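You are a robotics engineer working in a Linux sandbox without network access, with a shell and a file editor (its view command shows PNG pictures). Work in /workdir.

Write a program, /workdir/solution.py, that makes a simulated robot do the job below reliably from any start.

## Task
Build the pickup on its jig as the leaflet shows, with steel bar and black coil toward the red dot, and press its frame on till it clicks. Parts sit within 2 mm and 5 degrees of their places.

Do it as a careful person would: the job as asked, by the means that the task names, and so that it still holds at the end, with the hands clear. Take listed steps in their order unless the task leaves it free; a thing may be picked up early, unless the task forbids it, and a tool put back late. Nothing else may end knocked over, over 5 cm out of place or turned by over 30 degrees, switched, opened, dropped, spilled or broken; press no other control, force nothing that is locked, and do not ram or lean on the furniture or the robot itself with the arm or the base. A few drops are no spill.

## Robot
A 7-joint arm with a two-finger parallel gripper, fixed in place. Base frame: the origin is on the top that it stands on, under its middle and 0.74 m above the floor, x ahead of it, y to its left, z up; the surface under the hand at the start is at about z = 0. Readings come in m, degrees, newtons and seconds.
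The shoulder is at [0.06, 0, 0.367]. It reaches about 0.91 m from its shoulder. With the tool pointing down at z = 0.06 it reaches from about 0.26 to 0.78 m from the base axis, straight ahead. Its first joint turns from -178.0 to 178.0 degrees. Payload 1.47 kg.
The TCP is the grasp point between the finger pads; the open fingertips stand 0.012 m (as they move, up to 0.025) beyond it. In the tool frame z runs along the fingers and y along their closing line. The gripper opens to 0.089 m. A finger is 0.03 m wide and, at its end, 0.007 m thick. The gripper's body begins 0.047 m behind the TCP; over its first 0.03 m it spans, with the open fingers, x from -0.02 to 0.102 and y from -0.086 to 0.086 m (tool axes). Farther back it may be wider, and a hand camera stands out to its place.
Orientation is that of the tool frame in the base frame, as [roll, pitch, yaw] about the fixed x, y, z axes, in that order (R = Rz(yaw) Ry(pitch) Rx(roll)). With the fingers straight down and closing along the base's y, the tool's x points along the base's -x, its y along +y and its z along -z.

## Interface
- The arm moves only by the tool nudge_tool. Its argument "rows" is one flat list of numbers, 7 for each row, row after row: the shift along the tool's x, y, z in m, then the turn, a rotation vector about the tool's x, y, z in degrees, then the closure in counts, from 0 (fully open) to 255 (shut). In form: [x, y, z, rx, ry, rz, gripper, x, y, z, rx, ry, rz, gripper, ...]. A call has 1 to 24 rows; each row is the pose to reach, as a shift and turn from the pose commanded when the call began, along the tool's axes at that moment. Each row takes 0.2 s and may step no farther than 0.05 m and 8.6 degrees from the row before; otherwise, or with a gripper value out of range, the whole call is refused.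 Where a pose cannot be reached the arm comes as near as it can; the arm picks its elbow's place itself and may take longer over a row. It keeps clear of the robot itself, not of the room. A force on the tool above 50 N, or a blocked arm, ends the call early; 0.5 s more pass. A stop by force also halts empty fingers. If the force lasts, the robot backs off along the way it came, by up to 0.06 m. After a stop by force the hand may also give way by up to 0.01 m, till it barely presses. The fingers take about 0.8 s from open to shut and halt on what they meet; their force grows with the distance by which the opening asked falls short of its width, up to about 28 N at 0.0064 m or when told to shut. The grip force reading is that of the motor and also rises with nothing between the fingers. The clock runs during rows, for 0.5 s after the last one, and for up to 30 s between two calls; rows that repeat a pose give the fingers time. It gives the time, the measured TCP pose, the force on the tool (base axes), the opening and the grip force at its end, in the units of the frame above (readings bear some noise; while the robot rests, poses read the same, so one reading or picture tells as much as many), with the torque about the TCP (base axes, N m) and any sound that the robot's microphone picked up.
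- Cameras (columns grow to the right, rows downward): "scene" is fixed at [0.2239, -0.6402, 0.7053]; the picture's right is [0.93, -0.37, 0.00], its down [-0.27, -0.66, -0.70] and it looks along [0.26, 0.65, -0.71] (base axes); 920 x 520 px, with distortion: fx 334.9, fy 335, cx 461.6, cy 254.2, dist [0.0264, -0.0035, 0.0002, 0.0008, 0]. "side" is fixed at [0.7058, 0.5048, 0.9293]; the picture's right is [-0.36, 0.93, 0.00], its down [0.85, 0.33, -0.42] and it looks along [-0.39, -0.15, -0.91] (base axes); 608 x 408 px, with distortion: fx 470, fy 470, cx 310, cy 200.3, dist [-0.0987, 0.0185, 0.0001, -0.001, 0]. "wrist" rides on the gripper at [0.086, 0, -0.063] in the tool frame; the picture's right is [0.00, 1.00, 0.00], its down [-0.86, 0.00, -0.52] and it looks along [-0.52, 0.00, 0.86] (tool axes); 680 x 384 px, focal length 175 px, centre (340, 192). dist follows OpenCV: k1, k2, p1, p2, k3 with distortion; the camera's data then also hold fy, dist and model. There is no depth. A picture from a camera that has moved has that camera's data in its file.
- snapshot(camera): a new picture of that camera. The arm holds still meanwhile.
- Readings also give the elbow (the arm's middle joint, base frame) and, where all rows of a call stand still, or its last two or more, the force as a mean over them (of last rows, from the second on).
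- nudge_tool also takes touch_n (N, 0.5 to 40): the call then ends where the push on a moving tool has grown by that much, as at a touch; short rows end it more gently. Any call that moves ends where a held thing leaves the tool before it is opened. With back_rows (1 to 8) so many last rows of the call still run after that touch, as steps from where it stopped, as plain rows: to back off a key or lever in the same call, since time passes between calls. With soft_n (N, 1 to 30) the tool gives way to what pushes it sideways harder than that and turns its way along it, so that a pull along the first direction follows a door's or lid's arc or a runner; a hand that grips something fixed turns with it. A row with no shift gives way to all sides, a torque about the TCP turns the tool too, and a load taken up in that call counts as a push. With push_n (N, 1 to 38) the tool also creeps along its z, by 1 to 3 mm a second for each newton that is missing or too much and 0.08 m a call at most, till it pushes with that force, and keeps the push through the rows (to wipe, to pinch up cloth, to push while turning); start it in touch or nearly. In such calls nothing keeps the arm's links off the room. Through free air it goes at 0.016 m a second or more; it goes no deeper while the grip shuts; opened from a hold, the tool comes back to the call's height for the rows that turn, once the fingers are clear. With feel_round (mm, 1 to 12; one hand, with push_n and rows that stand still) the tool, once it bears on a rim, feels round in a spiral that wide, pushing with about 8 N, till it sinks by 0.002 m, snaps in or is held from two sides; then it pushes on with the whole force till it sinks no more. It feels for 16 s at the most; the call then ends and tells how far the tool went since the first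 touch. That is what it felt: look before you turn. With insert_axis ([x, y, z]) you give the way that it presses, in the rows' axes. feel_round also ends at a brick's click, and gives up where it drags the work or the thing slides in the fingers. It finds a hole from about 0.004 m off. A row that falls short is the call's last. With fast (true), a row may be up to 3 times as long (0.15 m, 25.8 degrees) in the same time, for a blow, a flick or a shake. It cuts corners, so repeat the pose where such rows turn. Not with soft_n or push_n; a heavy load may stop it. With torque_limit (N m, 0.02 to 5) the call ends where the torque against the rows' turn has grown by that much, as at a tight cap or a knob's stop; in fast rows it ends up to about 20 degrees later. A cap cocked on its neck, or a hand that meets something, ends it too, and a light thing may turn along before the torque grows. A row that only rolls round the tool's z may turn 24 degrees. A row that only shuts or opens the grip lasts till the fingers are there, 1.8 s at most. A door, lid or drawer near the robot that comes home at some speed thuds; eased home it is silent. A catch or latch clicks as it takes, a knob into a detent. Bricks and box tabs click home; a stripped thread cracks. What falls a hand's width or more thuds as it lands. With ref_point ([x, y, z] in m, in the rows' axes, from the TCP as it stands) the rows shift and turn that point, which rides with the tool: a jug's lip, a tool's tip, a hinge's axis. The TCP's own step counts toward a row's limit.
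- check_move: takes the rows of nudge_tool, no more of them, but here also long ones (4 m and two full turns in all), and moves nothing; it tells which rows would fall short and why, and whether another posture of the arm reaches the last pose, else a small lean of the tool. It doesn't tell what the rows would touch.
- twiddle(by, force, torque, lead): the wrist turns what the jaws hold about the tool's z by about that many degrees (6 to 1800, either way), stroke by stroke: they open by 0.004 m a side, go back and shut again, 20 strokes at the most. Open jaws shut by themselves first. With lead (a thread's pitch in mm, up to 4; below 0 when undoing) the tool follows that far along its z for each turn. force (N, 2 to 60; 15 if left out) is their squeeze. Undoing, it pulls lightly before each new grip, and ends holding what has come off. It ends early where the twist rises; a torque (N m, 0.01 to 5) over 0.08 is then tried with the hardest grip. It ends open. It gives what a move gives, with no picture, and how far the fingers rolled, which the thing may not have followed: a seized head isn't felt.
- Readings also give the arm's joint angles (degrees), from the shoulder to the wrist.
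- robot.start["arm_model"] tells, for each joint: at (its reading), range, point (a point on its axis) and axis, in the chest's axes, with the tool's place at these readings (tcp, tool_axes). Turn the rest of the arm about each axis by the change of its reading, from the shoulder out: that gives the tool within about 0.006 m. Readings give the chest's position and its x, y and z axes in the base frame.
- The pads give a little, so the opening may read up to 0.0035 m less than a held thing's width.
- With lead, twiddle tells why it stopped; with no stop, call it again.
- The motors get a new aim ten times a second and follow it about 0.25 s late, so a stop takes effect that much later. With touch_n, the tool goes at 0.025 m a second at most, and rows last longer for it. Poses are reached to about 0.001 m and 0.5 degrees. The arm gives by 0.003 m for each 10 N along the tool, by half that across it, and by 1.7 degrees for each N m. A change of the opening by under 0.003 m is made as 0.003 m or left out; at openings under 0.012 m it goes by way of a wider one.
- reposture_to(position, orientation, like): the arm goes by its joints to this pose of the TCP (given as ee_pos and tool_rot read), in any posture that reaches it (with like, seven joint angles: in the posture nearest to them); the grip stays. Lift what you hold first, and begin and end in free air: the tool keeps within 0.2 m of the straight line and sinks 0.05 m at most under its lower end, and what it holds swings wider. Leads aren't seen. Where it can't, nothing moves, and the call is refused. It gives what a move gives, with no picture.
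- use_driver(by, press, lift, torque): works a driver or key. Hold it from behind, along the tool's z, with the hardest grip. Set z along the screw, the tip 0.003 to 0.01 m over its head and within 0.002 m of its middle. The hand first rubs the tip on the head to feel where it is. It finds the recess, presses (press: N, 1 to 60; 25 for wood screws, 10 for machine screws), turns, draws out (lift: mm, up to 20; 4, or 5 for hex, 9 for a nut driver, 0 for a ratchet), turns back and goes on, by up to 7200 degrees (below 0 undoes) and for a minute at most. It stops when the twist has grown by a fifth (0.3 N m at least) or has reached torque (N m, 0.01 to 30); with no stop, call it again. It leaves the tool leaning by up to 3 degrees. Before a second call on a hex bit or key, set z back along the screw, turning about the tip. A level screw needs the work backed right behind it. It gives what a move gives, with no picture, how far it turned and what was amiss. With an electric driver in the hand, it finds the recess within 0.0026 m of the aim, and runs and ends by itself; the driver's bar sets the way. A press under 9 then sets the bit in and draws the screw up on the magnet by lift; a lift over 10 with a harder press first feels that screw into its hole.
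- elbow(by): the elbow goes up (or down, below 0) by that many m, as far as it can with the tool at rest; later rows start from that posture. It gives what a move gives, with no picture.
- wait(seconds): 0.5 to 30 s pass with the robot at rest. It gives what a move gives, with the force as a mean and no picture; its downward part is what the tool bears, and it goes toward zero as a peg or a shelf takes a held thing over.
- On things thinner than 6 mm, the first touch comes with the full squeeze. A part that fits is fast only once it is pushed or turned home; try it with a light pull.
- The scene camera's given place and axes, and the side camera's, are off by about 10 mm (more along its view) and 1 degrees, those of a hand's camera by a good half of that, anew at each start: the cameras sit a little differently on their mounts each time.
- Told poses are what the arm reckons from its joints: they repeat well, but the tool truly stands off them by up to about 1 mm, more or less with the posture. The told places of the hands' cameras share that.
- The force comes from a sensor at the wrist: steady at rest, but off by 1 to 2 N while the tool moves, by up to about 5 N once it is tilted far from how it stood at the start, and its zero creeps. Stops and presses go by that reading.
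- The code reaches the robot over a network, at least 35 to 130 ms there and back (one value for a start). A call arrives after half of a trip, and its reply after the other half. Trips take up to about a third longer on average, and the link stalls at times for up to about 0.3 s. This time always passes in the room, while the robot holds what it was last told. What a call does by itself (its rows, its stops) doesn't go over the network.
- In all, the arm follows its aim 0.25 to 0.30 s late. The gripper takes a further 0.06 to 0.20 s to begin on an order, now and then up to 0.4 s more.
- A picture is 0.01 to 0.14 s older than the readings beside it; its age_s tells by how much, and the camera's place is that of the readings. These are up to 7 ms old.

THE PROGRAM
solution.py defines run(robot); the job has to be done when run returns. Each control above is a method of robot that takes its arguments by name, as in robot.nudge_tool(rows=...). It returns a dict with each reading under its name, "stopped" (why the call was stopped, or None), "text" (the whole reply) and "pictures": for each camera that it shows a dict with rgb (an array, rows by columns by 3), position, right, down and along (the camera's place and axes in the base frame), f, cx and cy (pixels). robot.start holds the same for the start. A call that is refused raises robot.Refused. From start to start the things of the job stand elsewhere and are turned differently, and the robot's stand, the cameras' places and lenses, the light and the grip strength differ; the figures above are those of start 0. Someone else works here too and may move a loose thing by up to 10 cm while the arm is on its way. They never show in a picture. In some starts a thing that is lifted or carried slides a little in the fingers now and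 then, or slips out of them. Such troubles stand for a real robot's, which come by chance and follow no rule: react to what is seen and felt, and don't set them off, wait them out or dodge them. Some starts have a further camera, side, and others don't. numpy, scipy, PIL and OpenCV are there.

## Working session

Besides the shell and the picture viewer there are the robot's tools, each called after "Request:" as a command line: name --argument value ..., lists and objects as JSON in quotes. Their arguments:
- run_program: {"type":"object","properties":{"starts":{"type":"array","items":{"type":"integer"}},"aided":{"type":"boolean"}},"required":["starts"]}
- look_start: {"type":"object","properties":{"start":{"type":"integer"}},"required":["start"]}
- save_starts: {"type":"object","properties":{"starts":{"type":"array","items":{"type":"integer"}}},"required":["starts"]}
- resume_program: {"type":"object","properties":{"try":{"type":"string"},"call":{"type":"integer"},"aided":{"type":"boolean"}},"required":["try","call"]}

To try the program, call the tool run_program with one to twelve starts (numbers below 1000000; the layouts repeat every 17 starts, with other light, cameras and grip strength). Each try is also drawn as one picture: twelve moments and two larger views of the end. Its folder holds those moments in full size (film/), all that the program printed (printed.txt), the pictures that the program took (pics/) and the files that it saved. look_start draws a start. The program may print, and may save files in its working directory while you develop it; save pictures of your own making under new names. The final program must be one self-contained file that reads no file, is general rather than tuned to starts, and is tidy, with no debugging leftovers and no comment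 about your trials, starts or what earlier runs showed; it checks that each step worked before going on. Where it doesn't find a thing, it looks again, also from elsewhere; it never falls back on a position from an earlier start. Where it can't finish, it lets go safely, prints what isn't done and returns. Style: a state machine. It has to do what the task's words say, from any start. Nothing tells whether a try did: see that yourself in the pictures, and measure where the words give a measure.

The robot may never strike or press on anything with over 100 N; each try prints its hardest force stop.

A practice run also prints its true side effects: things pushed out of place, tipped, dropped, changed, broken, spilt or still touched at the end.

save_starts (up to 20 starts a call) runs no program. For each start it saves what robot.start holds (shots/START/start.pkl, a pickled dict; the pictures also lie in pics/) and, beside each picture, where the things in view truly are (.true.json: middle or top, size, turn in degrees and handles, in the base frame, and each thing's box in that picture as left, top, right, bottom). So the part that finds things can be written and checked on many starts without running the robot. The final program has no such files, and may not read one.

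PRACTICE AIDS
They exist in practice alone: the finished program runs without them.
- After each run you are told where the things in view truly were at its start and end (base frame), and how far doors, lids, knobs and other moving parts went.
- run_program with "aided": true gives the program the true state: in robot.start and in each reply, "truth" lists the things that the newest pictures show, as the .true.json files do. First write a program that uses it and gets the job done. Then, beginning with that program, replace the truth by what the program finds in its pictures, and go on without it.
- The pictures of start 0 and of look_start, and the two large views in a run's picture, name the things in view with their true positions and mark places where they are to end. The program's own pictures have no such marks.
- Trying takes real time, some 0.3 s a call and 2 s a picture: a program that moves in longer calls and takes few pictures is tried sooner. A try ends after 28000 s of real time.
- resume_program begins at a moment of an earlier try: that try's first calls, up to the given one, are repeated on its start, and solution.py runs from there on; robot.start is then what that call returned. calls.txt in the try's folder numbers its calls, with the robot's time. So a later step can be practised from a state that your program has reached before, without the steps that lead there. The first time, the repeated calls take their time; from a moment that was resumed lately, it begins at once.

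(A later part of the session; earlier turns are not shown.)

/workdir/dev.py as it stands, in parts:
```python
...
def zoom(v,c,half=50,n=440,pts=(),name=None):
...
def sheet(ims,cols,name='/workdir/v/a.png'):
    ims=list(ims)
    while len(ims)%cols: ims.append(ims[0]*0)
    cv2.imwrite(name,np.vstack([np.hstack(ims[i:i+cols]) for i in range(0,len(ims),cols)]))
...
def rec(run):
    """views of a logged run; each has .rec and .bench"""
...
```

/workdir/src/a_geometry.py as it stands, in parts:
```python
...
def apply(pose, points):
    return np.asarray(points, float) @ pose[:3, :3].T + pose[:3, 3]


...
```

```bash
cd /workdir && cat src/c_vision.py src/e_hand.py exp/log.py exp/drop.py dev.py
```

```text
# ---------------------------------------------------------------- measuring in pictures

@dataclass(eq=False)
class Body:
    """A shape at a pose, which is in the tool frame if it is held; slack tells how unsure that pose is."""
    shape: Shape
    pose: np.ndarray
    slack: tuple = (0.0,) * 6
    held: bool = False

    @property
    def boxes(self):
        return self.shape.boxes.at(self.pose)

    @property
    def centre(self):
        return apply(self.pose, (0, 0, self.shape.size[2] / 2))


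class View:
    """A wrist picture. tool is the hand's pose as it was taken, and mount the camera's in the hand."""

    MOUNT = shift(86.2, 0, -62.5) @ turn(y=-31.17) @ turn(z=90)
    SLACK = (0.4, 0.4, 0.4, 0.08, 0.08, 0.08)
    LAST_ROW = 328
    GAMMA = 1.7

    def __init__(self, picture, tool, mount, gap):
        self.rgb = picture["rgb"]
        self.image = self.rgb.astype(np.float32)
        self.focal, self.middle = picture["f"], np.array([picture["cx"], picture["cy"]], float)
        self.told, self.tool, self.mount, self.gap = tool, tool, mount, gap

    @property
    def camera(self):
        return self.tool @ self.mount

    def project(self, points):
        local = apply(inv(self.camera), points)
        return self.middle + self.focal * local[..., :2] / np.maximum(local[..., 2:], 1.0)

    def on_level(self, pixels, height):
        """Where the rays of pixels come down to a height."""
        rays = np.c_[(pixels - self.middle) / self.focal, np.ones(len(pixels))] @ self.camera[:3, :3].T
        eye = self.camera[:3, 3]
        return eye + rays * ((height - eye[2]) / np.minimum(rays[:, 2], -0.02))[:, None]

    def pose_of(self, body):
        return self.tool @ body.pose if body.held else body.pose

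    def shows(self, points, others=()):
        """Whether each point is in the picture and hidden neither by the fingers nor by other bodies."""
        pixels = self.project(points)
        inside = ((pixels > 5) & (pixels < (self.rgb.shape[1] - 6, self.LAST_ROW))).all(-1)
        screens = [finger_boxes(self.gap).grown(1.2).at(self.tool)]
        screens += [body.shape.boxes.grown(-0.9).at(self.pose_of(body)) for body in others]
        return inside & ~Boxes.joined(screens).hide(points, self.camera[:3, 3])

    def visible_edges(self, body, others):
        pose, edges = self.pose_of(body), body.shape.edges
        sight = unit(apply(inv(pose), self.camera[:3, 3]) - edges[:, 0])
        edges = edges[(edges[:, 2:] @ sight[..., None]).max((1, 2)) > 0.12]
        return edges[self.shows(apply(pose, edges[:, 0]), others)]

    def find_edges(self, points, directions, reach):
        """Looks across each edge sample: gives the normal, the offset along it and the contrast found.

        The picture's gamma is undone, since with it blur would push edges toward their dark side.
        """
        pixels = self.project(points)
        along = unit(self.project(points + 0.1 * directions) - pixels)
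        across = along[:, ::-1] * (1, -1)
        steps = np.arange(-reach - 1, reach + 1.01, 0.25)
        lines = pixels[:, None] + steps[:, None] * across[:, None]
        profile = sum(sample(self.image, lines + side * along[:, None], cv2.INTER_CUBIC) for side in (-0.7, 0, 0.7))
        profile = np.maximum(profile / 3, 0)
        level = profile.mean(1, keepdims=True) + 3
        profile = level / self.GAMMA * (profile / level) ** self.GAMMA
        slope = norm(profile[:, 4:] - profile[:, :-4], axis=2)
        before, here, after, steps = slope[:, :-2], slope[:, 1:-1], slope[:, 2:], steps[3:-3]
        peaks = np.where((here >= before) & (here > after), here * np.exp(-0.5 * (steps / reach) ** 2), 0.0)
        best = np.arange(len(points)), peaks.argmax(1)
        fine = 0.5 * (before - after)[best] / ((before - 2 * here + after)[best] - 1e-9)
        return across, steps[best[1]] + 0.25 * np.clip(fine, -1, 1), np.where(peaks[best] > 0, here[best], 0.0)


def sample(image, pixels, method=cv2.INTER_LINEAR):
    pixels = pixels.astype(np.float32)
    return cv2.remap(image, pixels[..., 0], pixels[..., 1], method, borderMode=cv2.BORDER_REPLICATE)


def adjust(bodies, views, others=(), reaches=(4, 3, 2, 1.5, 1.2), mount_slack=(0.0,) * 6):
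    """Moves bodies, views and the camera's mount, each within its slack, till the edges fit the pictures.

    Gives for each body the share of its visible edges that were found in place.
    """
    slack = np.concatenate([mount_slack, *(body.slack for body in bodies), *(View.SLACK for _ in views)])
    stiffness = 1 / np.maximum(slack, 1e-4) ** 2
    state = np.zeros(len(slack))
    first_mount, first_poses = views[0].mount, [body.pose for body in bodies]
    for view in views:
        view.tool = view.told
    for reach in reaches:
        matrix, vector = np.diag(stiffness), -stiffness * state
        found, sought = np.zeros(len(bodies)), np.zeros(len(bodies))
        for (b, body), (v, view) in itertools.product(enumerate(bodies), enumerate(views)):
            edges = view.visible_edges(body, [*bodies, *others])
            if not len(edges):
                continue
            pose = view.pose_of(body)
            points = apply(pose, edges[:, 0])
            across, offset, contrast = view.find_edges(points, edges[:, 1] @ pose[:3, :3].T, reach)
            local = apply(inv(view.camera), points)
            pull = np.c_[across, -(across * local[:, :2]).sum(1) / local[:, 2]] * view.focal / local[:, 2:]
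            pull = pull @ view.camera[:3, :3].T
            slopes = np.hstack([-wrench(view.camera, points, pull), wrench(pose, points, pull),
                                -wrench(view.tool, points, pull) * (not body.held)])
            weight = np.clip((contrast - 3) / 14, 0, 1) / (1 + (4 * offset / reach) ** 2) / 0.4 ** 2
            index = np.concatenate([6 * k + np.arange(6) for k in (0, 1 + b, 1 + len(bodies) + v)])
            matrix[np.ix_(index, index)] += slopes.T @ (slopes * weight[:, None])
            vector[index] += slopes.T @ (weight * offset)
            found[b] += ((contrast > 5) & (np.abs(offset) < 0.6)).sum()
            sought[b] += len(edges)
        state += np.linalg.solve(matrix, vector)
        steps = [from_step(step) for step in state.reshape(-1, 6)]
        for body, pose, step in zip(bodies, first_poses, steps[1:]):
            body.pose = pose @ step
        for view, step in zip(views, steps[1 + len(bodies):]):
            view.tool, view.mount = view.told @ step, first_mount @ steps[0]
    return found / np.maximum(sought, 12)


def wrench(frame, points, pulls):
    """How far points move along their pulls for each mm and degree of a step of the frame that carries them."""
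    pulls = pulls @ frame[:3, :3]
    return np.c_[pulls, np.radians(np.cross(apply(inv(frame), points), pulls))]


FINGER_BACK = Boxes.spanning((-15, 15, -6, 0, -44, 0)).at(shift(y=6.5) @ turn(x=16))


def tip_depth(gap):
    """How far the fingertips stand beyond the TCP at an opening."""
    return np.sqrt(55 ** 2 - (gap / 2 - 8.9) ** 2) - 29.6


def finger_boxes(gap):
    """Both fingers at an opening: three ever thicker sections and the slope of the back."""
    tip, inner = tip_depth(gap), gap / 2
    sections = ((15, 7, tip - 18, tip), (16, 15, tip - 42, tip - 18), (20, 42, -77, tip - 42))
    steps = Boxes.spanning(*((-width, width, inner, inner + thickness, top, bottom)
                             for width, thickness, top, bottom in sections))
    finger = Boxes.joined([steps, FINGER_BACK.at(shift(0, inner, tip))])
    return Boxes.joined([finger, finger.at(HALF_TURN)])


# ---------------------------------------------------------------- the arm

OPEN = 88.8
SHOULDER = np.array([60.0, 0.0, 367.0])
ELBOW_ROOM = 215.0


class Setback(Exception):
    """A step went wrong, so that the bench has to be looked at afresh."""


class Cramp(Setback):
    """The arm, in the posture that it had, couldn't get to a goal."""

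    def __init__(self, goal):
        super().__init__("the arm is cramped")
        self.goal = goal


def bearing_of(pose):
    x, y, _ = pose[:3, 3] - SHOULDER
    return float(np.degrees(np.arctan2(y, x)))


def wrist_roll(pose):
    """About the angle of the last joint at a pose."""
    return float(wrap(bearing_of(pose) - heading_of(pose)))


def wrist_of(pose):
    """Where the wrist lies from the shoulder at a pose of the tool, with the elbow up."""
    axis = pose[:3, 2]
    flange = pose[:3, 3] - 247 * axis - SHOULDER
    inward = -flange * (1, 1, 0)
    return flange + 76 * unit(inward - axis * (inward @ axis))


def reachable(pose):
    """Whether the arm gets to a pose with its elbow up and no joint at its limit."""
    wrist = wrist_of(pose)
    return norm(wrist[:2]) > 135 and 180 < norm(wrist) < 641 and abs(wrist_roll(pose)) < 158


def eased(pose, *ends):
    """A pose drawn outward till the wrist has room from the shoulder; less so near the ends of its move."""
    wrist = wrist_of(pose)
    room = min([ELBOW_ROOM, *(norm(wrist_of(end)) + 0.3 * norm((pose - end)[:3, 3]) for end in ends)])
    lack = np.sqrt(max(room ** 2 - wrist[2] ** 2, 0)) - norm(wrist[:2])
    return shift(*max(lack, 0) * unit(wrist[:2])) @ pose


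def raised(pose, height):
    return placed(pose, (*pose[:2, 3], max(pose[2, 3], height)))


def overhead(pose):
    """The same attitude of the tool high over everything, at the same bearing."""
    return eased(placed(pose, apply(shift(SHOULDER[0]) @ turn(z=bearing_of(pose)), (370, 0, 420))))


def lean_and_heading(pose):
    """A tool pose as a lean (a level rotation vector) after a heading that the last joint can follow."""
    axis = np.cross(-UP, pose[:3, 2])
    lean = unit(axis) * (180 - tilt_of(pose))
    upright = from_step(np.r_[0, 0, 0, -lean]) @ pose
    return lean, bearing_of(pose) - wrap(bearing_of(pose) - heading_of(upright))


def glide(start, goal, stride):
    """Poses from one to another that turn the way round that the last joint allows."""
    first, last = (np.r_[pose[:3, 3], np.hstack(lean_and_heading(pose))] for pose in (start, goal))
    change = last - first
    count = int(max(norm(change[:3]) / stride, (norm(change[3:6]) + abs(change[6])) / 8)) + 1
    states = [first + change * k / count for k in range(1, count + 1)]
    return [from_step(state[:6]) @ turn(x=180, z=state[6]) for state in states] if norm(change) > 0.01 else []


def between(start, goal, stride):
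    """Poses on the straight way from one to another, a row apart."""
    step = to_step(inv(start) @ goal)
    count = int(max(norm(step[:3]) / stride, norm(step[3:]) / 8.2)) + 1
    return [start @ from_step(step * k / count) for k in range(1, count + 1)]


class Hand:
    """The robot's controls, in mm and poses.

    aim is where the last order takes the tool, and pose where it was read.
    """

    def __init__(self, robot):
        self.robot = robot
        self.mount = View.MOUNT
        self.closure = 0
        self.clicked = False
        self.read(robot.start)
        self.aim = self.pose

    @property
    def twist(self):
        """How far the shoulder or the forearm is turned out of the plain posture."""
        return max(abs(wrap(self.joints[0] - bearing_of(self.pose))), abs(self.joints[4]))

    @property
    def pinches(self):
        """Whether something keeps the fingers from the opening asked."""
        return self.gap > OPEN * (1 - self.closure / 255) + 3

    def read(self, reply):
        self.pose = shift(*np.multiply(reply["ee_pos"], 1000)) @ turn(*reply["tool_rot"])
        self.gap = 1000 * reply["finger_gap"]
        self.force = np.array(reply["contact_force"], float)
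        self.joints = reply["joint angles"]
        self.clicked |= any(sound in str(reply.get("heard")) for sound in ("snap", "click"))
        return reply

    def follow(self, stops, stride=48.0, **options):
        """Goes through some poses. A touch that was asked for ends the move; any other stop is a setback."""
        poses = [pose for leg in itertools.pairwise([self.aim, *stops]) for pose in between(*leg, stride)]
        for start in range(0, len(poses), 20):
            leg = poses[start:start + 20]
            steps = [to_step(inv(self.aim) @ pose) for pose in leg]
            rows = [float(value) for step in steps for value in (*step[:3] / 1000, *step[3:], self.closure)]
            reply = self.read(self.robot.nudge_tool(rows=rows, **options))
            stopped = reply["stopped"]
            self.aim = self.pose if stopped else leg[-1]
            if "out of reach" in reply["text"] or "blocked" in str(stopped):
                self.rest()
                raise Cramp(stops[-1])
            if stopped and "touch_n" not in options:
                raise Setback(stopped)
            if stopped:
                break

    def line_to(self, pose, stride, **options):
        self.follow([pose], stride, **options)

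    def rise(self, distance, stride=10.0, **options):
        self.line_to(shift(z=distance) @ self.aim, stride, **options)

    def lift_to(self, height, stride):
        self.follow([eased(pose, self.aim) for pose in glide(self.aim, raised(self.aim, height), stride)])

    def open_to(self, gap):
        closure = int(np.clip(round(255 * (1 - gap / OPEN)), 0, 255))
        if closure != self.closure:
            self.closure = closure
            self.follow([self.aim])

    def rest(self):
        """Waits till the arm has stopped creeping."""
        for _ in range(5):
            before = self.pose
            self.read(self.robot.wait(seconds=0.5))
            if norm(self.pose[:3, 3] - before[:3, 3]) < 0.15:
                break
        self.aim = self.pose

    def settle(self, goal):
        """Goes to a pose close by and works off what the servos leave."""
        for _ in range(4):
            self.line_to(goal, stride=10)
            self.rest()
            error = to_step(inv(goal) @ self.pose)
            if norm(error[:2]) < 0.25 and abs(error[5]) < 0.2:
                return
        if norm(error) > 3:
            raise Setback("the hand doesn't get to its place")

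    def look(self):
        self.rest()
        return View(self.robot.snapshot(camera="wrist")["pictures"]["wrist"], self.pose, self.mount, self.gap)

    def unwind(self, goal):
        """Rises over everything and goes to a high pose by the joints, into the plain posture with the elbow up.

        Where the arm finds no way to that pose, it takes the same place with the tool turned otherwise.
        """
        self.lift_to(140, stride=30)
        self.line_to(overhead(self.aim) @ turn(z=-self.joints[6] / 4), stride=45)
        for pose in (goal, *(downward(goal[:3, 3], bearing_of(goal) + swing) for swing in (0, 90, -90))):
            with suppress(self.robot.Refused):
                self.read(self.robot.reposture_to(
                    position=list(pose[:3, 3] / 1000),
                    orientation=list(Rotation.from_matrix(pose[:3, :3]).as_euler("xyz", degrees=True)),
                    like=[bearing_of(pose), 0, 0, 120, 0, 60, wrist_roll(pose)]))
                break
        self.rest()

    def bear_down(self, most, depth):
        """Pushes down ever harder till it clicks, giving way to what pushes the tool aside."""
        top = self.pose[2, 3]
        for _ in range(16):
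            if self.clicked or self.force[2] > most or top - self.pose[2, 3] > depth:
                break
            self.line_to(shift(*np.clip(0.2 * self.force[:2], -1.0, 1.0), -1.5) @ self.aim, stride=1.0)
        with suppress(Setback):
            self.line_to(shift(z=0.5) @ self.pose, stride=3.0)
import pickle,time,traceback,warnings
warnings.simplefilter('ignore')
np.set_printoptions(precision=1,suppress=True,linewidth=170)
LOG=open('log.txt','w'); REC=[]; B=[None]; LAST={}
TN={BASEPLATE:'brass baseplate',MAGNET:'bar magnet',FRAME:'nickel pickup frame',FACE_PLATE:'walnut face plate',SPACER:'maple spacer',BLACK_COIL:'black coil',KEEPER:'steel keeper bar',CREAM_COIL:'cream coil'}
def p6(T): return np.r_[T[:3,3],Rotation.from_matrix(T[:3,:3]).as_euler('xyz',degrees=True)]
def log(*a): print(*a,file=LOG,flush=True)
def _wrap(owner,name,after=None,before=None):
    f=owner[name] if isinstance(owner,dict) else getattr(owner,name)
    def g(*a,**k):
        if before: before(*a,**k)
        r=f(*a,**k)
        if after: after(r,*a,**k)
        return r
    g.__name__=name
    if isinstance(owner,dict): owner[name]=g
    else: setattr(owner,name,g)
def _read(r,h,reply):
    LAST['q']=reply.get('joint angles'); LAST['t']=reply.get('t'); LAST['n']=LAST.get('n',-1)+1
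    if reply.get('heard'): log('   heard',reply['heard'])
    if reply.get('stopped'): log('   stop',reply['stopped'][:60],h.pose[:3,3],h.force)
    if 'short' in reply.get('text',''): log('   SHORT',[l for l in reply['text'].split('\n') if 'short' in l])
_wrap(Hand,'read',_read)
def _look(v,h):
    v.n=len(REC); LAST['n']+=1; b=B[0] and B[0].bench
    REC.append(dict(q=LAST['q'],told=v.told,mount=v.mount,gap=v.gap,f=v.focal,c=v.middle,state=LAST.get('state'),t=LAST['t'],png=cv2.imencode('.png',v.rgb)[1],
        held=B[0].held.pose if B[0].held else None,
        bench=b and dict(frame=b.frame,leaflet=b.leaflet,base=b.base,wood=b.wood,built=[STEPS.index(p) for p in b.built],loose={STEPS.index(p):x.pose for p,x in b.loose.items()})))
_wrap(Hand,'look',_look)
for _n in 'look_out calibrate survey inspect take relay approach insert check press recover finish'.split():
    def _b(s,_n=_n):
        B[0]=s; LAST['state']=_n; log(f"[{LAST['t']}s c{LAST['n']} v{len(REC)}] {_n}",s.bench and s.part and s.part.name or '','q',np.round(LAST['q']).astype(int))
    _wrap(Builder,_n,before=_b)
def rel(P): return p6(inv(B[0].bench.frame)@P)
_wrap(Search,'find',lambda r,s,parts:log('   found',*[f'{p.name}:{rel(r[p].pose).round().astype(int).tolist() if p in r else None}' for p in parts]))
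_wrap(Search,'examine',lambda r,s,p,g:log('   examine',round(r[0],2),rel(r[1].pose)))
_wrap(Bench,'is_seated',lambda r,b,p,P:norm(P[:2,3]-b.seat_of(p)[:2,3])<30 and log('   seated?',p.name,r,p6(inv(b.seat_of(p))@P)))
_wrap(globals(),'plan_transfer',lambda r,b,p:log('   plan',r and (r.spot is None or rel(r.spot),round(r.grip.width,1),r.grip.play,p6(r.grip.tool),'tilt',round(180-tilt_of(b.loose[p].pose@r.grip.tool)))))
_wrap(globals(),'find_in_hand',lambda r,p,P,v:log('   in hand',round(r[1],2),r[0].pose[:3,3]-P[:3,3],to_step(inv(P)@r[0].pose)[3:],'base',rel(B[0].bench.base)[[0,1,5]]))
_wrap(globals(),'presence',lambda r,p,*a:log('   presence',p.name,round(r,2)))
_wrap(globals(),'adjust',lambda r,bodies,views,*a,**k:LAST['state'] in('take','calibrate') and log('   share',(100*r).round().astype(int)))
_wrap(Hand,'unwind',lambda r,h,g:log('   unwound',np.round(h.joints).astype(int),norm(to_step(inv(g)@h.pose)).round()),lambda h,g:log('   unwind',np.round(h.joints).astype(int),'held' if B[0].held else ''))
_wrap(Builder,'sight_seat',lambda r,s,p:LAST.update(goal=r))
_wrap(Hand,'rise',lambda r,h,d,*a,**k:'soft_n' in k and log('   insert',h.pose[:3,3]-LAST['goal'][:3,3],h.force,round(h.gap,1)))
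_wrap(Hand,'open_to',lambda r,h,g:LAST['state']=='take' and g==B[0].transfer.grip.closing and log('   gap',round(h.gap,1),h.force))
_wrap(Hand,'line_to',lambda r,h,*a,**k:k.get('stride')==1.0 and 'touch_n' not in k and log('     bear',round(h.pose[2,3]-tip_depth(h.gap),1),round(h.gap,1),h.force))
Builder.SETBACKS=12
_print=print
def print(*a,**k):
    _print(*a,**k) if k else (_print(f"{LAST['t']}s",*[str(x)[:150] for x in a]),log('!!',*a))
def run(robot):
    t0=time.time()
    try: Builder(robot).run()
    except Exception: _print(traceback.format_exc()[-900:]); log(traceback.format_exc())
    finally: pickle.dump(REC,open('rec.pkl','wb')); _print('views',len(REC),'real',round(time.time()-t0),'cpu',round(time.process_time()))
_RNG=[None]; _N=[0]; _MOST=4
_travel=Builder.travel
def _droptravel(s,goal):
    if _RNG[0] is None: _RNG[0]=np.random.default_rng(int(s.robot.start['pictures']['wrist']['rgb'].astype(int).sum()))
    r=_RNG[0]
    odds={BASEPLATE:0.3,FRAME:0.3,FACE_PLATE:0.25}.get(s.transfer and s.transfer.part,0.16)
    if s.held and LAST['state']!='recover' and _N[0]<_MOST and r.random()<odds*(0.6 if LAST['state']!='relay' else 1):
        poses=s.bench.route(s.hand.aim,goal,s.hand.gap,s.held); k=r.integers(1,len(poses)+1)
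        s.hand.follow(poses[:k]); _N[0]+=1
        log('   DROP',s.transfer.part.name,rel(s.hand.pose@s.held.pose))
        keep=s.hand.closure; s.hand.closure=int(np.clip(255*(1-(s.hand.gap+3.5)/OPEN),0,255))
        try: s.hand.follow(poses[k:k+2] or [s.hand.aim])
        except Setback: pass
        s.hand.rest(); s.held=None
        raise Setback('DROP '+s.transfer.part.name)
    _travel(s,goal)
Builder.travel=_droptravel
Builder.SETBACKS=13
"""dev helpers: load the sources as one namespace, load recorded views"""
import glob,pickle,os,sys
for _f in sorted(glob.glob('/workdir/src/[a-z]_*.py')): exec(compile(open(_f).read(),_f,'exec'))
np.set_printoptions(precision=2,suppress=True,linewidth=170)
NAMES=dict(baseplate='brass baseplate',magnet='bar magnet',frame='nickel pickup frame',plate='walnut face plate',spacer='maple spacer',black='black coil',keeper='steel keeper bar',cream='cream coil')
DS=sorted(glob.glob('/workdir/runs/00[789]_*'),key=lambda d:int(d.split('start')[1])%17)
def cam_pose(p):
    T=np.eye(4); T[:3,:3]=Rotation.from_matrix(np.array([p['right'],p['down'],p['along']]).T).as_matrix(); T[:3,3]=np.array(p['position'])*1000; return T
def load(f,mount=None):
    d=pickle.load(open(f,'rb')); p=d['pic']
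    v=View(p,cam_pose(p)@inv(View.MOUNT),View.MOUNT if mount is None else mount,d['read'].get('finger_gap',0.0888)*1000); v.name=f.split('/')[-1][:-4]; v.read=d['read']; return v
def zoom(v,c,half=50,n=440,pts=(),name=None):
    C=v.camera; a=np.array(c)-C[:3,3]; d=norm(a); a/=d
    r=unit(C[:3,0]-a*(a@C[:3,0])); dn=np.cross(a,r)
    U,V=np.meshgrid(np.linspace(-half,half,n),np.linspace(-half,half,n))
    im=sample(v.rgb,v.project(C[:3,3]+a*d+U[...,None]*r+V[...,None]*dn),cv2.INTER_CUBIC)[...,::-1].copy()
    for P,col in zip(pts,[(255,0,255),(255,255,0),(0,255,0),(0,0,255)]*4):
        Q=P-C[:3,3]; q=(np.c_[Q@r,Q@dn]/(Q@a)[:,None]*d+half)/(2*half)*(n-1)
        for x in q:
            if abs(x).max()<5000: cv2.circle(im,(int(x[0]*16),int(x[1]*16)),14,col,-1,cv2.LINE_AA,4)
    cv2.putText(im,name or getattr(v,'name',''),(5,15),0,0.5,(0,255,255),1)
    return im
def vis(v,b,others=()): return apply(v.pose_of(b),v.visible_edges(b,[b,*others])[:,0])
def sheet(ims,cols,name='/workdir/v/a.png'):
    ims=list(ims)
    while len(ims)%cols: ims.append(ims[0]*0)
    cv2.imwrite(name,np.vstack([np.hstack(ims[i:i+cols]) for i in range(0,len(ims),cols)]))
def ortho(v,T,z,x0,x1,y0,y1,S=10):
    X,Y=np.meshgrid(np.arange(x0,x1,1/S),np.arange(y1,y0,-1/S))
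    return sample(v.rgb,v.project(apply(T,np.stack([X,Y,0*X+z],-1))),cv2.INTER_CUBIC)[...,::-1].copy()
def eul(T): return Rotation.from_matrix(T[:3,:3]).as_euler('xyz',degrees=True)
def p6(T): return np.r_[T[:3,3],eul(T)]
def parfit(fn,par,cases,free=None,reaches=(3,2,1.5,1.2,1.2,1.2)):
    """cases: (body,views,others). alternates pose fit and parameter fit"""
    par=dict(par); free=free or list(par)
    for reach in reaches:
        sh=fn(**par); H=np.eye(len(free))/4; g=np.zeros(len(free)); D=[]
        for k in free:
            e=fn(**{**par,k:par[k]+1e-4}).edges
            if len(e)!=len(sh.edges): e=2*sh.edges-fn(**{**par,k:par[k]-1e-4}).edges
            D.append((e[:,0]-sh.edges[:,0])/1e-4)
        tagged=Shape(sh.size,sh.edges,sh.boxes); res=[]
        for b,V,others in cases:
            b.shape=sh
            if any(b.slack): adjust([b,*others],V,reaches=(reach,reach))
            for v in V:
                pose=v.pose_of(b); E=sh.edges
                sight=unit(apply(inv(pose),v.camera[:3,3])-E[:,0])
                P=apply(pose,E[:,0]); ok=((E[:,2:]@sight[...,None]).max((1,2))>0.12)&v.shows(P,[b,*others])
                if not ok.any(): continue
                P=P[ok]; n,off,c=v.find_edges(P,E[ok,1]@pose[:3,:3].T,reach)
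                Jm=np.array([((v.project(P+1e-3*d[ok]@pose[:3,:3].T)-v.project(P))*n).sum(1)/1e-3 for d in D]).T
                w=np.clip((c-3)/14,0,1)/(1+(4*off/reach)**2)/.16
                H+=Jm.T@(Jm*w[:,None]); g+=Jm.T@(w*off); res.append(off[c>8])
        for k,x in zip(free,np.linalg.solve(H,g)): par[k]+=x
    print({k:round(float(par[k]),2) for k in free},'mad',np.median(np.abs(np.concatenate(res))).round(3))
    return par
def loadd(f):
    d=pickle.load(open(f,'rb')); v=View(dict(rgb=d['rgb'],f=d['f'],cx=d['c'][0],cy=d['c'][1]),d['told'],d['mount'],d['gap']); v.tool=d['tool']; v.name=f.split('/')[-1][:-4]
    v.bodies=[Body(Shape(s,e,Boxes(**b)),p,held=h) for e,b,s,p,h in d['bodies']]; return v
def show(files,half=60,n=440,cols=4):
    ims=[]
    for f in files:
        v=loadd(f); c=apply(v.pose_of(v.bodies[0]),(0,0,3))
        ims.append(zoom(v,c,half,n,[vis(v,b,v.bodies) for b in v.bodies]))
    sheet(ims,cols)
cal=pickle.load(open('/workdir/cal.pkl','rb'))
PN=dict(baseplate=BASEPLATE,magnet=MAGNET,frame=FRAME,plate=FACE_PLATE,spacer=SPACER,black=BLACK_COIL,keeper=KEEPER,cream=CREAM_COIL)
def truth_of(V):
    T={}
    for v in V:
        for t in v.read.get('truth',[]): T[t['name']]=t
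    return T
def leaf_of(d):
    T=pickle.load(open(d+'/truth.pkl','rb')); T=T['T'] if isinstance(T,dict) else T[0]
    return T.get('leaflet')
def rec(run):
    """views of a logged run; each has .rec and .bench"""
    d=run if os.path.isdir(str(run)) else glob.glob(f'/workdir/runs/{run}*')[0]
    out=[]
    for n,r in enumerate(pickle.load(open(d+'/rec.pkl','rb'))):
        v=View(dict(rgb=cv2.imdecode(r['png'],1),f=r['f'],cx=r['c'][0],cy=r['c'][1]),r['told'],r['mount'],r['gap']); v.rec=r; v.name=f"{n} {r['state']}"; v.bench=None
        if r['bench']:
            q=r['bench']; b=Bench(q['frame']); b.leaflet=q['leaflet']; b.base=q['base']; b.wood=q['wood']; b.built=[STEPS[i] for i in q['built']]; b.loose={STEPS[i]:Body(STEPS[i].shape,P) for i,P in q['loose'].items()}; v.bench=b
        out.append(v)
    return out
def logged(first=23,last=999): return [f[:-8] for f in sorted(glob.glob('/workdir/runs/*/rec.pkl')) if first<=int(f.split('/')[-2][:3])<=last]
```

```bash
cd /workdir && cut -c1-230 runs/036_start9/log.txt | grep -n -A75 "take face plate" | head -120; ls runs/036_start9
```

```text
134:[685.6s c528 v75] take face plate q [ 38  29 -26 128  27  28  71]
135-   share [91]
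136-   gap 67.5 [0.3 0.1 0.1]
137-[713.9s c549 v76] approach face plate q [  4  31   3 128  -4  21 -80]
138-   presence baseplate 1.05
139-   presence black coil 1.78
140-   presence cream coil 1.69
141-[718.1s c553 v77] insert face plate q [ 10   7   7 162  -4  12 -70]
142-   in hand 1.39 [ 0.3  0.1 -0.5] [-0.1 -0.7 -0.1] base [ 0.7 -0.4 -0.1]
143-   insert [0.7 0.  0. ] [-0.5 -0.5  4.9] 67.5
144-[742.3s c575 v78] check face plate q [ 14   6  12 158  -2  18 -62]
145-   presence face plate 0.48
146-[746.0s c580 v80] inspect face plate q [  8   2   8 161  -2  17 -83]
147-   presence face plate 0.41
148-   examine -0.33 [  0.4   0.6  52.   -4.7  -0.1 178.7]
149-!! Setback in 'inspect': the face plate isn't where it was
150-[759.5s c591 v83] recover face plate q [ 29   4   2 159  -1  17  92]
151-[762.4s c593 v83] survey face plate q [ 29  -2   3 159   0  23  91]
152-   unwind [ 70 -34 -54 167 -41  43 -35] 
153-   unwound [ 61 -21   1 123   0  79 -28] 1.0
154-   presence baseplate 0.43
155-   presence baseplate 0.08
156-   found baseplate:None magnet:None spacer:None steel bar:None cream coil:None black coil:[-2, -11, 40, 8, -5, 180] face plate:None frame:[110, -155, 0, 0, 0, 156]
157-   unwind [ 79 -42 -63 166 -51  50  22] 
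158-   unwound [ 74 -21   2 123   1  79  36] 1.0
159-   found baseplate:None magnet:None spacer:None steel bar:None cream coil:None black coil:None face plate:None frame:[110, -155, 0, 0, 1, 156]
160-!! Setback in 'survey': the baseplate isn't to be seen
161-[885.1s c676 v103] recover baseplate q [ 26  30 -30 109  20  46 -56]
162-[902.6s c677 v103] survey baseplate q [ 26  30 -30 109  20  46 -56]
163-   unwind [  69   -1  -49  157   -1   23 -105] 
164-   unwound [ 22 -22   0 123   0  78 -24] 1.0
165-   presence baseplate 0.43
166-   presence baseplate 0.07
167-   found baseplate:None magnet:None spacer:None steel bar:None cream coil:None black coil:[1, -21, 43, 100, -1, 179] face plate:None frame:[110, -155, 0, 0, 0, 156]
168-   unwind [ 46  42 -56 107  42  55  11] 
169-   unwound [ 25 -21   1 123   0  79  66] 1.0
170-   found baseplate:None magnet:None spacer:None steel bar:None cream coil:None black coil:[-2, -12, 39, 14, -7, 178] face plate:None frame:[110, -155, 0, 0, 0, -24]
171-!! Setback in 'survey': the baseplate isn't to be seen
172-[1021.4s c759 v123] recover baseplate q [ 17  28 -20 109  13  45 -51]
173-[1039.4s c760 v123] survey baseplate q [ 17  28 -20 109  13  45 -51]
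174-   unwind [ 74 -36 -57 166 -45  45 -33] 
175-   unwound [ 61 -21   1 123   0  78 -28] 1.0
176-   presence baseplate 0.45
177-   presence baseplate 0.06
178-   found baseplate:None magnet:None spacer:None steel bar:[183, -20, 11, 76, -1, 90] cream coil:None black coil:[-2, -13, 50, -150, -7, -1] face plate:None frame:[110, -155, 0, 0, 0, 156]
179-   unwind [ 79 -41 -63 166 -51  49  21] 
180-   unwound [ 74 -21   2 123   1  78  36] 1.0
181-   found baseplate:None magnet:None spacer:None steel bar:None cream coil:None black coil:[-1, -5, 42, -36, -9, 177] face plate:None frame:[110, -155, 1, 0, -1, -24]
182-!! Setback in 'survey': the baseplate isn't to be seen
183-[1169.2s c845 v143] recover baseplate q [ 26  29 -30 109  20  47 -55]
184-[1186.5s c846 v143] survey baseplate q [ 26  29 -30 109  20  47 -55]
185-   unwind [  67    0  -46  157   -1   24 -106] 
186-   unwound [ 22 -21   1 123   0  78 -24] 0.0
187-   presence baseplate 0.46
188-   presence black coil 1.09
189-   presence cream coil 0.01
190-   presence spacer 0.03
191-   presence spacer 0.03
192-   found spacer:None cream coil:None face plate:None frame:[110, -155, 1, 0, 0, -24]
193-   unwind [ 47  42 -57 107  43  56  10] 
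194-   unwound [ 25 -21   1 123   0  79  66] 0.0
195-   found spacer:None cream coil:None face plate:[11, 14, 53, -1, 0, -2] frame:[110, -155, 0, 0, 1, 156]
196-!! Setback in 'survey': the spacer isn't to be seen
197-[1299.0s c926 v163] recover spacer q [ 17  27 -20 110  13  45 -51]
198-[1309.7s c927 v163] survey spacer q [ 17  27 -20 110  13  45 -51]
199-   unwind [ 73 -37 -57 166 -45  45 -33] 
200-   unwound [ 60 -21   1 123   1  78 -28] 1.0
201-   presence baseplate 0.44
202-   presence baseplate 0.1
203-   found baseplate:None magnet:None spacer:None steel bar:None cream coil:None black coil:[-3, -12, 39, 13, -8, 179] face plate:None frame:[110, -155, 0, 0, 0, -24]
204-   unwind [ 78 -41 -62 166 -50  49  21] 
205-   unwound [ 74 -21   2 123   1  79  36] 1.0
206-   found baseplate:None magnet:None spacer:None steel bar:None cream coil:None black coil:[-2, -11, 38, 6, -7, 178] face plate:None frame:[110, -154, 0, -1, 0, 156]
207-!! Setback in 'survey': the baseplate isn't to be seen
208-[1431.9s c1010 v183] recover baseplate q [ 25  29 -30 109  20  46 -56]
209-[1450.0s c1011 v183] survey baseplate q [ 25  29 -30 109  20  46 -56]
calls.txt
film
film.png
log.txt
pics
printed.txt
rec.pkl
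solution.py
```

```bash
cd /workdir && export OMP_NUM_THREADS=1 && sed -n '565,582p' runs/036_start9/calls.txt | cut -c1-260; cat > t10.py <<'E'
from dev import *
V=rec(sys.argv[1]); idx=eval(sys.argv[2]); half=float(sys.argv[3]) if len(sys.argv)>3 else 60
c=eval(sys.argv[4]) if len(sys.argv)>4 else (0,0,50)
sheet([zoom(V[i],apply(V[i].bench.frame,c),half,400) for i in idx],4)
E
python3 t10.py 036_start9 "[76,77,78,79,80,81,82,85]" 65
```

```text
565 730.2 s wait
566 731.3 s wait
567 732.1 s nudge_tool
568 733.2 s wait
569 734.2 s wait
570 736.3 s nudge_tool
571 737.4 s wait
572 738.4 s wait
573 739.9 s nudge_tool
574 741.3 s nudge_tool
575 742.3 s nudge_tool
576 743.4 s wait
577 743.5 s snapshot
578 744.9 s nudge_tool
579 746.0 s wait
580 746.1 s snapshot
581 747.5 s nudge_tool
582 748.6 s wait
```

View /workdir/v/a.png

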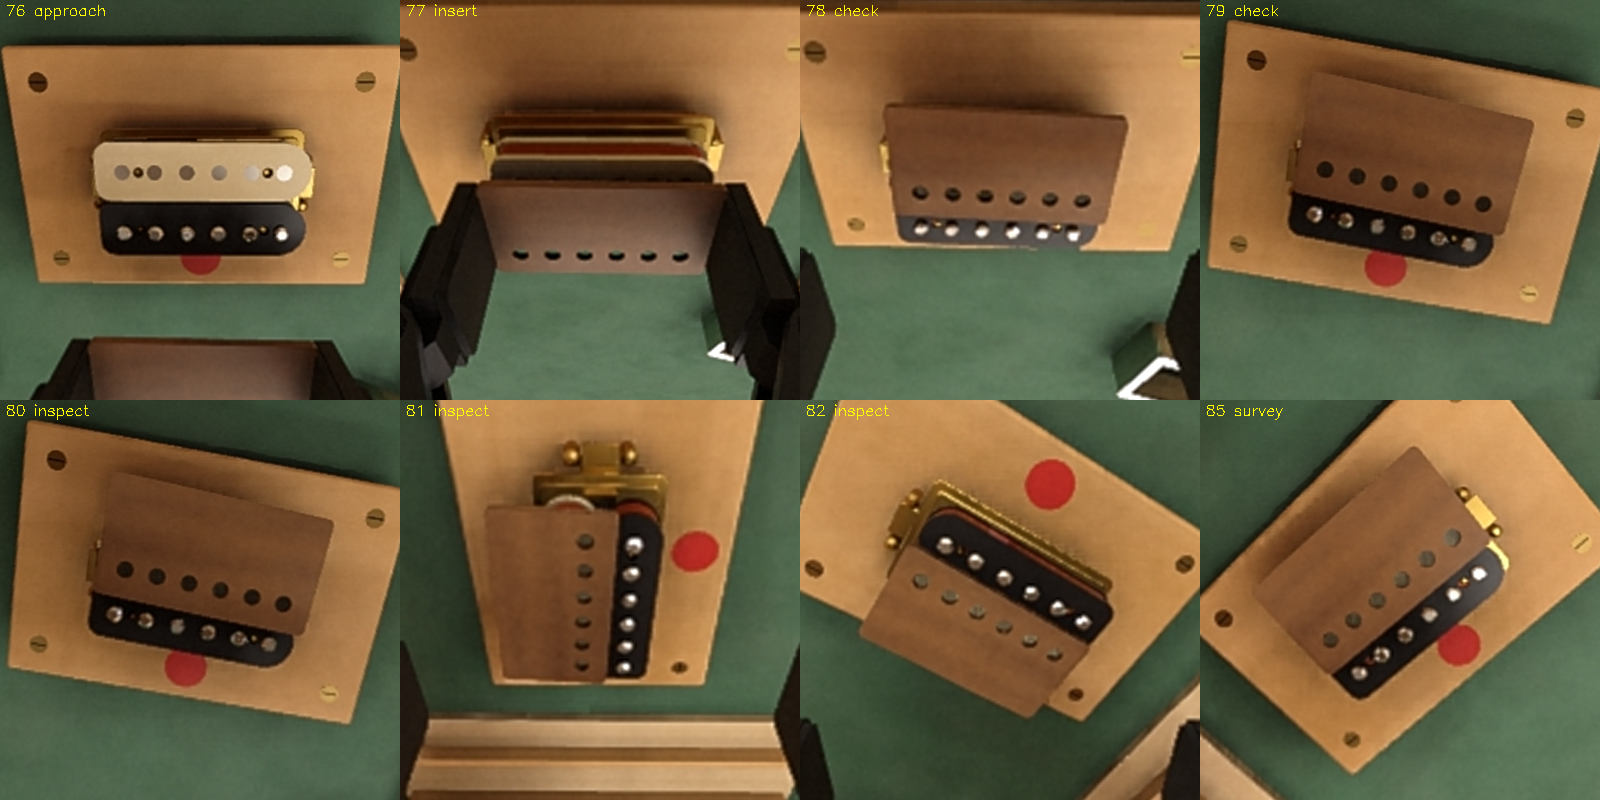

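```bash
cd /workdir && for f in runs/0{26,34,35,36}_*/log.txt; do awk -v f=$(basename $(dirname $f)) '/^\[.*insert face plate/{on=1; s=f" "; next} on&&/^\[/{if($0~/check/){chk=1;next} else {print s; on=0}} on&&/in hand/{s=s" IH "$3} on&&/insert/{sub(/ *insert/,""); s=s" INS"$0} on&&/presence/{s=s" P "$4} on&&/stop/{s=s" STOP"} on&&/seated/{sub(/.*plate/,""); s=s" S"$0}' $f; done | cut -c1-200
```

```text
026_start46  IH 1.42 INS [0.5 0.3 0.2] [-0.4 -0.3  3.5] P 1.46 S True [ 0.5  0.4 -0.3 -1.  -0.6  0.3]
026_start47  IH 1.48 INS [0.7 0.4 0.1] [ 0.1 -0.1  3.8] P 1.53 S True [ 0.3  0.6 -0.3 -0.7 -0.4  0. ]
026_start48  IH 1.11 INS [-0.1 -0.  -0.2] [-0.7  0.8  3.3] P 1.44 S True [-0.   0.2 -0.4 -0.7 -0.1  0.1]
026_start50  IH 1.3 INS [0.7 0.2 0.5] [-1.  -0.7  2.9] P 1.64 S True [ 0.3  0.2 -0.4  0.9 -0.2  0.4]
026_start52  IH 1.27 STOP INS [0.9 0.4 3.1] [ 0.6 -1.3  0.3] IH 1.26 STOP INS [ 0.3 -0.4  0. ] [ 0.8 -1.4  1.1] P 1.46 S True [-0.3 -0.4 -0.6 -0.2 -0.1  0.3]
026_start54  IH 1.33 STOP INS [0.3 1.2 3. ] [-0.1 -0.1  0.3] IH 1.34 INS [ 0.5 -0.2 -0.2] [-0.6  0.   2.5] P 1.57 S True [ 0.6  0.5  0.2 -0.4 -0.3  0. ]
026_start56  IH 1.12 STOP INS [-0.3 -0.2  0.5] [ 0.4 -0.3  1.9] P 1.4 S True [-0.7 -0.4 -0.3  0.2  0.2  0.3]
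026_start58  IH 1.33 INS [ 0.9 -0.9 -0.4] [-0.8  0.8  3.6] P 1.43 S True [ 0.7  0.4 -0.  -0.3 -0.7  0. ]
026_start59  IH 1.24 STOP INS [ 0.4 -0.2  0.4] [ 1.4 -0.6  0.8] P 1.43 S True [ 0.1 -0.3 -0.7 -1.9 -0.1  0.1]
026_start60  IH 1.13 INS [ 0.8 -0.1 -0.1] [-1.1 -1.3  4.5] P 1.37 S True [ 0.8  0.5 -0.2 -0.4 -0.   0.2]
026_start61  IH 1.46 INS [0.2 0.3 0. ] [-0.1  0.3  2.3] P 1.64 S True [-0.   0.2 -0.3 -0.9 -0.  -0.6]
034_start62  IH 1.44 INS [0.2 1.1 0.3] [-0.9  0.3  5.9] P 0.03
034_start62  IH 1.45 STOP INS [0.7 0.2 0.7] [-0.2 -0.2  1.4] P 1.76 S True [ 0.3  0.2 -0.3 -1.1 -0.3  0.3]
034_start63  IH 1.2 INS [ 0.2  0.2 -0.2] [-0.5 -0.4  5.9] P 1.33 S True [ 0.1  0.3 -0.1 -0.8 -0.2  0.4]
034_start64  IH 1.17 INS [0.5 0.3 0.1] [-0.6  1.3  5.6] P 1.26 S True [ 0.1  0.6 -0.1 -0.2 -0.2 -0.1]
034_start65  IH 1.41 INS [ 0.1  0.7 -0.4] [-0.5 -0.6  3.4] P 1.31 S True [ 0.1  0.8 -0.3 -0.8 -0.  -0.2]
034_start66  IH 1.22 INS [ 0.5 -0.1 -0. ] [-1.3 -0.7  4.4] P 1.53 S True [ 0.8  0.2  0.  -0.8  0.3 -0.7]
034_start67  IH 1.41 INS [ 0.4  0.3 -0.4] [-1.2 -0.7  4.3] P 1.56 S True [ 0.4  0.9 -0.  -0.1  0.4  0.1]
034_start68  IH 1.21 STOP INS [0.5 1.4 3. ] [-0.6 -0.3  1.4] IH 1.23 INS [0.3 0.7 0. ] [-0.3 -0.1  2.7] P 1.42 S True [ 0.6  0.5 -0.2 -0.1  0.1 -0.3]
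034_start70  IH 1.16 INS [ 0.   0.3 -0.4] [-1.   0.   3.3] P 1.42 S True [-0.3  0.5 -0.4  0.3  0.  -0.1]
034_start72  IH 1.16 STOP INS [-0.2  0.2  0.2] [-0.3 -0.1  1.1] P 1.14 S True [-0.4  0.6  0.2 -0.6 -0.7  0.4]
034_start73  IH 1.25 STOP INS [ 0.2 -0.4  0.6] [-0.2 -0.2  0.4] P 1.66 S True [-0.2 -0.1 -0.4  0.  -0.4  0.3]
034_start77  IH 1.27 INS [0.8 0.  0.1] [-2.3 -0.8  6.3] P 1.3 S True [ 0.7  0.  -0.4  0.  -0.1  0. ]
035_start78  IH 1.35 INS [-0.2  0.6 -0. ] [-0.5 -0.6  2.6] 67.6 P 1.45 S True [ 0.7  0.6 -0.1  0.8 -0.5  0.2]
035_start79  IH 1.49 INS [ 0.8 -0.3  0.1] [-1.3  0.6  7.4] 67.6 P 1.39 S True [ 0.4 -0.5 -0.6 -3.8 -0.6  0.7]
035_start80  IH 1.13 STOP INS [ 0.3 -0.2  1.9] [-0.2 -0.6 -0.3] 67.6 IH 1.1 INS [ 0.8 -0.1 -0.7] [-1.2 -0.4  4.7] 67.6 P 1.17 S True [ 0.6  0.5 -0.4  0.2 -0.7 -0.2]
035_start81  IH 1.17 INS [ 0.1 -0.6 -0.1] [-0.9  0.8  6.5] 67.5 P 1.63 S True [ 0.5 -0.8 -0.5 -0.3 -0.4  0.6]
035_start82  IH 1.51 INS [-0.1  0.3  0.1] [-0.4 -0.1  4.9] 67.6 P 1.63 S True [ 0.2  0.1 -0.2  0.4 -0.3  0.1]
035_start83  IH 1.19 INS [0.8 0.  0.2] [-1.5 -0.5  4.6] 67.7 P 1.47 S True [ 0.4 -0.3 -0.2  0.7 -0.4  0.2]
035_start84  IH 1.35 INS [ 0.3 -0.2  0.2] [-0.7 -0.2  4.7] 67.7 P 1.68 S True [ 0.4 -0.  -0.4  0.3  0.3 -0.1]
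035_start86  IH 1.19 STOP INS [0.2 0.3 0.5] [-0.9  0.3  2. ] 67.6 P 1.17 S True [-0.1 -0.3 -0.4  0.1 -0.7  0.3]
035_start88  IH 1.41 INS [0.3 0.2 0. ] [-0.2 -0.5  4. ] 67.5 P 1.56 S True [ 0.2  0.7  0.  -0.9  0.1  0. ]
035_start89  IH 1.16 INS [0.8 0.8 0.4] [-1.2 -0.9  5.6] 67.6 P 1.04 S True [ 0.7  0.9 -0.2 -0.3 -0.3 -0. ]
035_start91  IH 1.27 INS [-0.1  0.1  0. ] [-0.7 -0.2  2.6] 67.5 P 1.08 S True [-0.1  0.3 -0.2 -1.  -1.1  0.4]
035_start92  IH 1.14 INS [ 0.5  0.6 -0.1] [-0.5 -0.3  2.6] 67.6 P 1.12 S True [ 0.1  0.6 -0.4  0.1  0.1  0. ]
036_start0  IH 1.23 INS [-0.   0.2  0.3] [-1.2 -0.7  4.8] 67.7 P 1.58 S True [-0.3 -0.3 -0.6 -1.8 -0.7 -0.1]
036_start10  IH 1.51 INS [0.2 0.2 0.2] [-0.6 -0.1  2.9] 67.6 P 1.63 S True [ 0.3  0.3 -0.1  0.4 -0.2  0.1]
036_start2  IH 1.01 INS [ 0.2  0.8 -0.5] [-1.1  0.5  4.3] 67.6 P 1.23 S True [ 0.4  0.3 -0.7 -0.6  0.2 -0.4]
036_start3  IH 1.21 INS [ 0.1  0.3 -0.4] [-1.8 -1.2  5. ] 67.5 P 1.25 S True [ 0.1  0.7 -0.2 -0.1 -0.  -0.3]
036_start4  IH 1.46 INS [ 0.1  0.1 -0.1] [-0.9  0.5  5.8] 67.7 P 1.42 S True [ 0.1  0.4 -0.  -0.6 -0.2  0.3]
036_start7  IH 1.33 INS [0.8 0.6 0.3] [-1.7 -0.1  5. ] 67.6 P 1.56 S True [ 0.6  0.2 -0.1 -1.1 -0.3 -0. ]
036_start8  IH 1.41 STOP INS [-0.4 -0.6  3.6] [ 0.3 -1.2 -0.6] 67.7 IH 1.32 INS [0.3 0.5 0.6] [-1.  -2.1  5.6] 67.7 P 1.32 S True [-0.   0.6 -0.1 -0.5  0.1  0.4]
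036_start9  IH 1.39 INS [0.7 0.  0. ] [-0.5 -0.5  4.9] 67.5 P 0.48
```

```bash
cd /workdir && for f in runs/0{23,24,26,34,35,36}_*/log.txt; do grep -H -E "^!! Setback" $f | grep -v DROP | sed -e 's/runs.//; s/.log.txt:!! Setback in//' | awk '{k=$0; c[k]++; if(c[k]==1) o[++n]=k} END{for(i=1;i<=n;i++) print o[i], (c[o[i]]>1?"x"c[o[i]]:"")}'; done | cut -c1-130 | grep -v "^02[34]"
```

```text
026_start48 'press': stopped in row 5: the held thing left the tool; the commanded pose is now the measured one 
026_start49 'take': the fingers aren't holding the spacer 
026_start49 'take': stopped in row 1: the arm was blocked (arm near the robot's body); the commanded pose is now the measured one 
026_start49 'recover': stopped in row 1: the arm was blocked (arm near the robot's body); the commanded pose is now the measured o
026_start49 'finish': stopped in row 1: the arm was blocked (arm near the robot's body); the commanded pose is now the measured on
026_start54 'take': the magnet has been moved 
026_start56 'insert': the steel bar doesn't go into its seat 
026_start56 'inspect': it found no way there; nothing moved x2
026_start56 'take': the frame has been moved 
026_start59 'approach': stopped in row 18: the held thing left the tool; the commanded pose is now the measured one 
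026_start59 'relay': stopped in row 14: the held thing left the tool; the commanded pose is now the measured one 
026_start60 'inspect': stopped in row 3: the arm was blocked (arm near the robot's body); the commanded pose is now the measured o
034_start62 'take': stopped in row 1: the force on the tool passed its limit at 50 N (the readings are from after the stop); the c
034_start63 'inspect': the black coil isn't where it was 
034_start64 'take': the black coil has been moved 
034_start64 'relay': stopped in row 14: the held thing left the tool; the commanded pose is now the measured one 
034_start64 'relay': stopped in row 8: the held thing left the tool; the commanded pose is now the measured one 
034_start66 'relay': stopped in row 6: the held thing left the tool; the commanded pose is now the measured one 
034_start66 'approach': stopped in row 3: the held thing left the tool; the commanded pose is now the measured one 
034_start66 'relay': stopped in row 13: the held thing left the tool; the commanded pose is now the measured one 
034_start67 'relay': stopped in row 7: the held thing left the tool; the commanded pose is now the measured one 
034_start69 'take': the fingers met something on their way to the magnet x4
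034_start69 'insert': the fingers aren't holding the spacer 
034_start69 'inspect': the spacer isn't where it was x3
035_start82 'insert': stopped in row 1: the held thing left the tool; the commanded pose is now the measured one 
035_start86 'approach': stopped in row 7: the held thing left the tool; the commanded pose is now the measured one 
035_start86 'relay': stopped in row 6: the held thing left the tool; the commanded pose is now the measured one 
035_start89 'insert': the fingers aren't holding the spacer 
035_start89 'recover': stopped in row 1: the held thing left the tool; the commanded pose is now the measured one 
035_start91 'take': the fingers aren't holding the spacer 
036_start1 'inspect': the black coil isn't where it was x11
036_start10 'relay': the fingers aren't holding the baseplate 
036_start11 'survey': the spacer isn't to be seen x9
036_start11 'take': the baseplate has been moved 
036_start11 'inspect': the baseplate isn't where it was x2
036_start2 'approach': stopped in row 6: the held thing left the tool; the commanded pose is now the measured one 
036_start2 'relay': stopped in row 4: the held thing left the tool; the commanded pose is now the measured one 
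036_start2 'approach': the baseplate isn't to be seen in its seat 
036_start2 'survey': the face plate isn't to be seen x7
036_start3 'approach': stopped in row 12: the held thing left the tool; the commanded pose is now the measured one 
036_start3 'relay': stopped in row 15: the held thing left the tool; the commanded pose is now the measured one 
036_start3 'relay': stopped in row 5: the held thing left the tool; the commanded pose is now the measured one 
036_start3 'inspect': the cream coil isn't where it was 
036_start5 'survey': the spacer isn't to be seen x9
036_start6 'insert': stopped in row 1: the held thing left the tool; the commanded pose is now the measured one 
036_start6 'inspect': there is no way to take the magnet x12
036_start8 'relay': stopped in row 4: the held thing left the tool; the commanded pose is now the measured one 
036_start8 'inspect': the black coil isn't where it was 
036_start9 'inspect': the face plate isn't where it was 
036_start9 'survey': the baseplate isn't to be seen x6
036_start9 'survey': the spacer isn't to be seen x6
```

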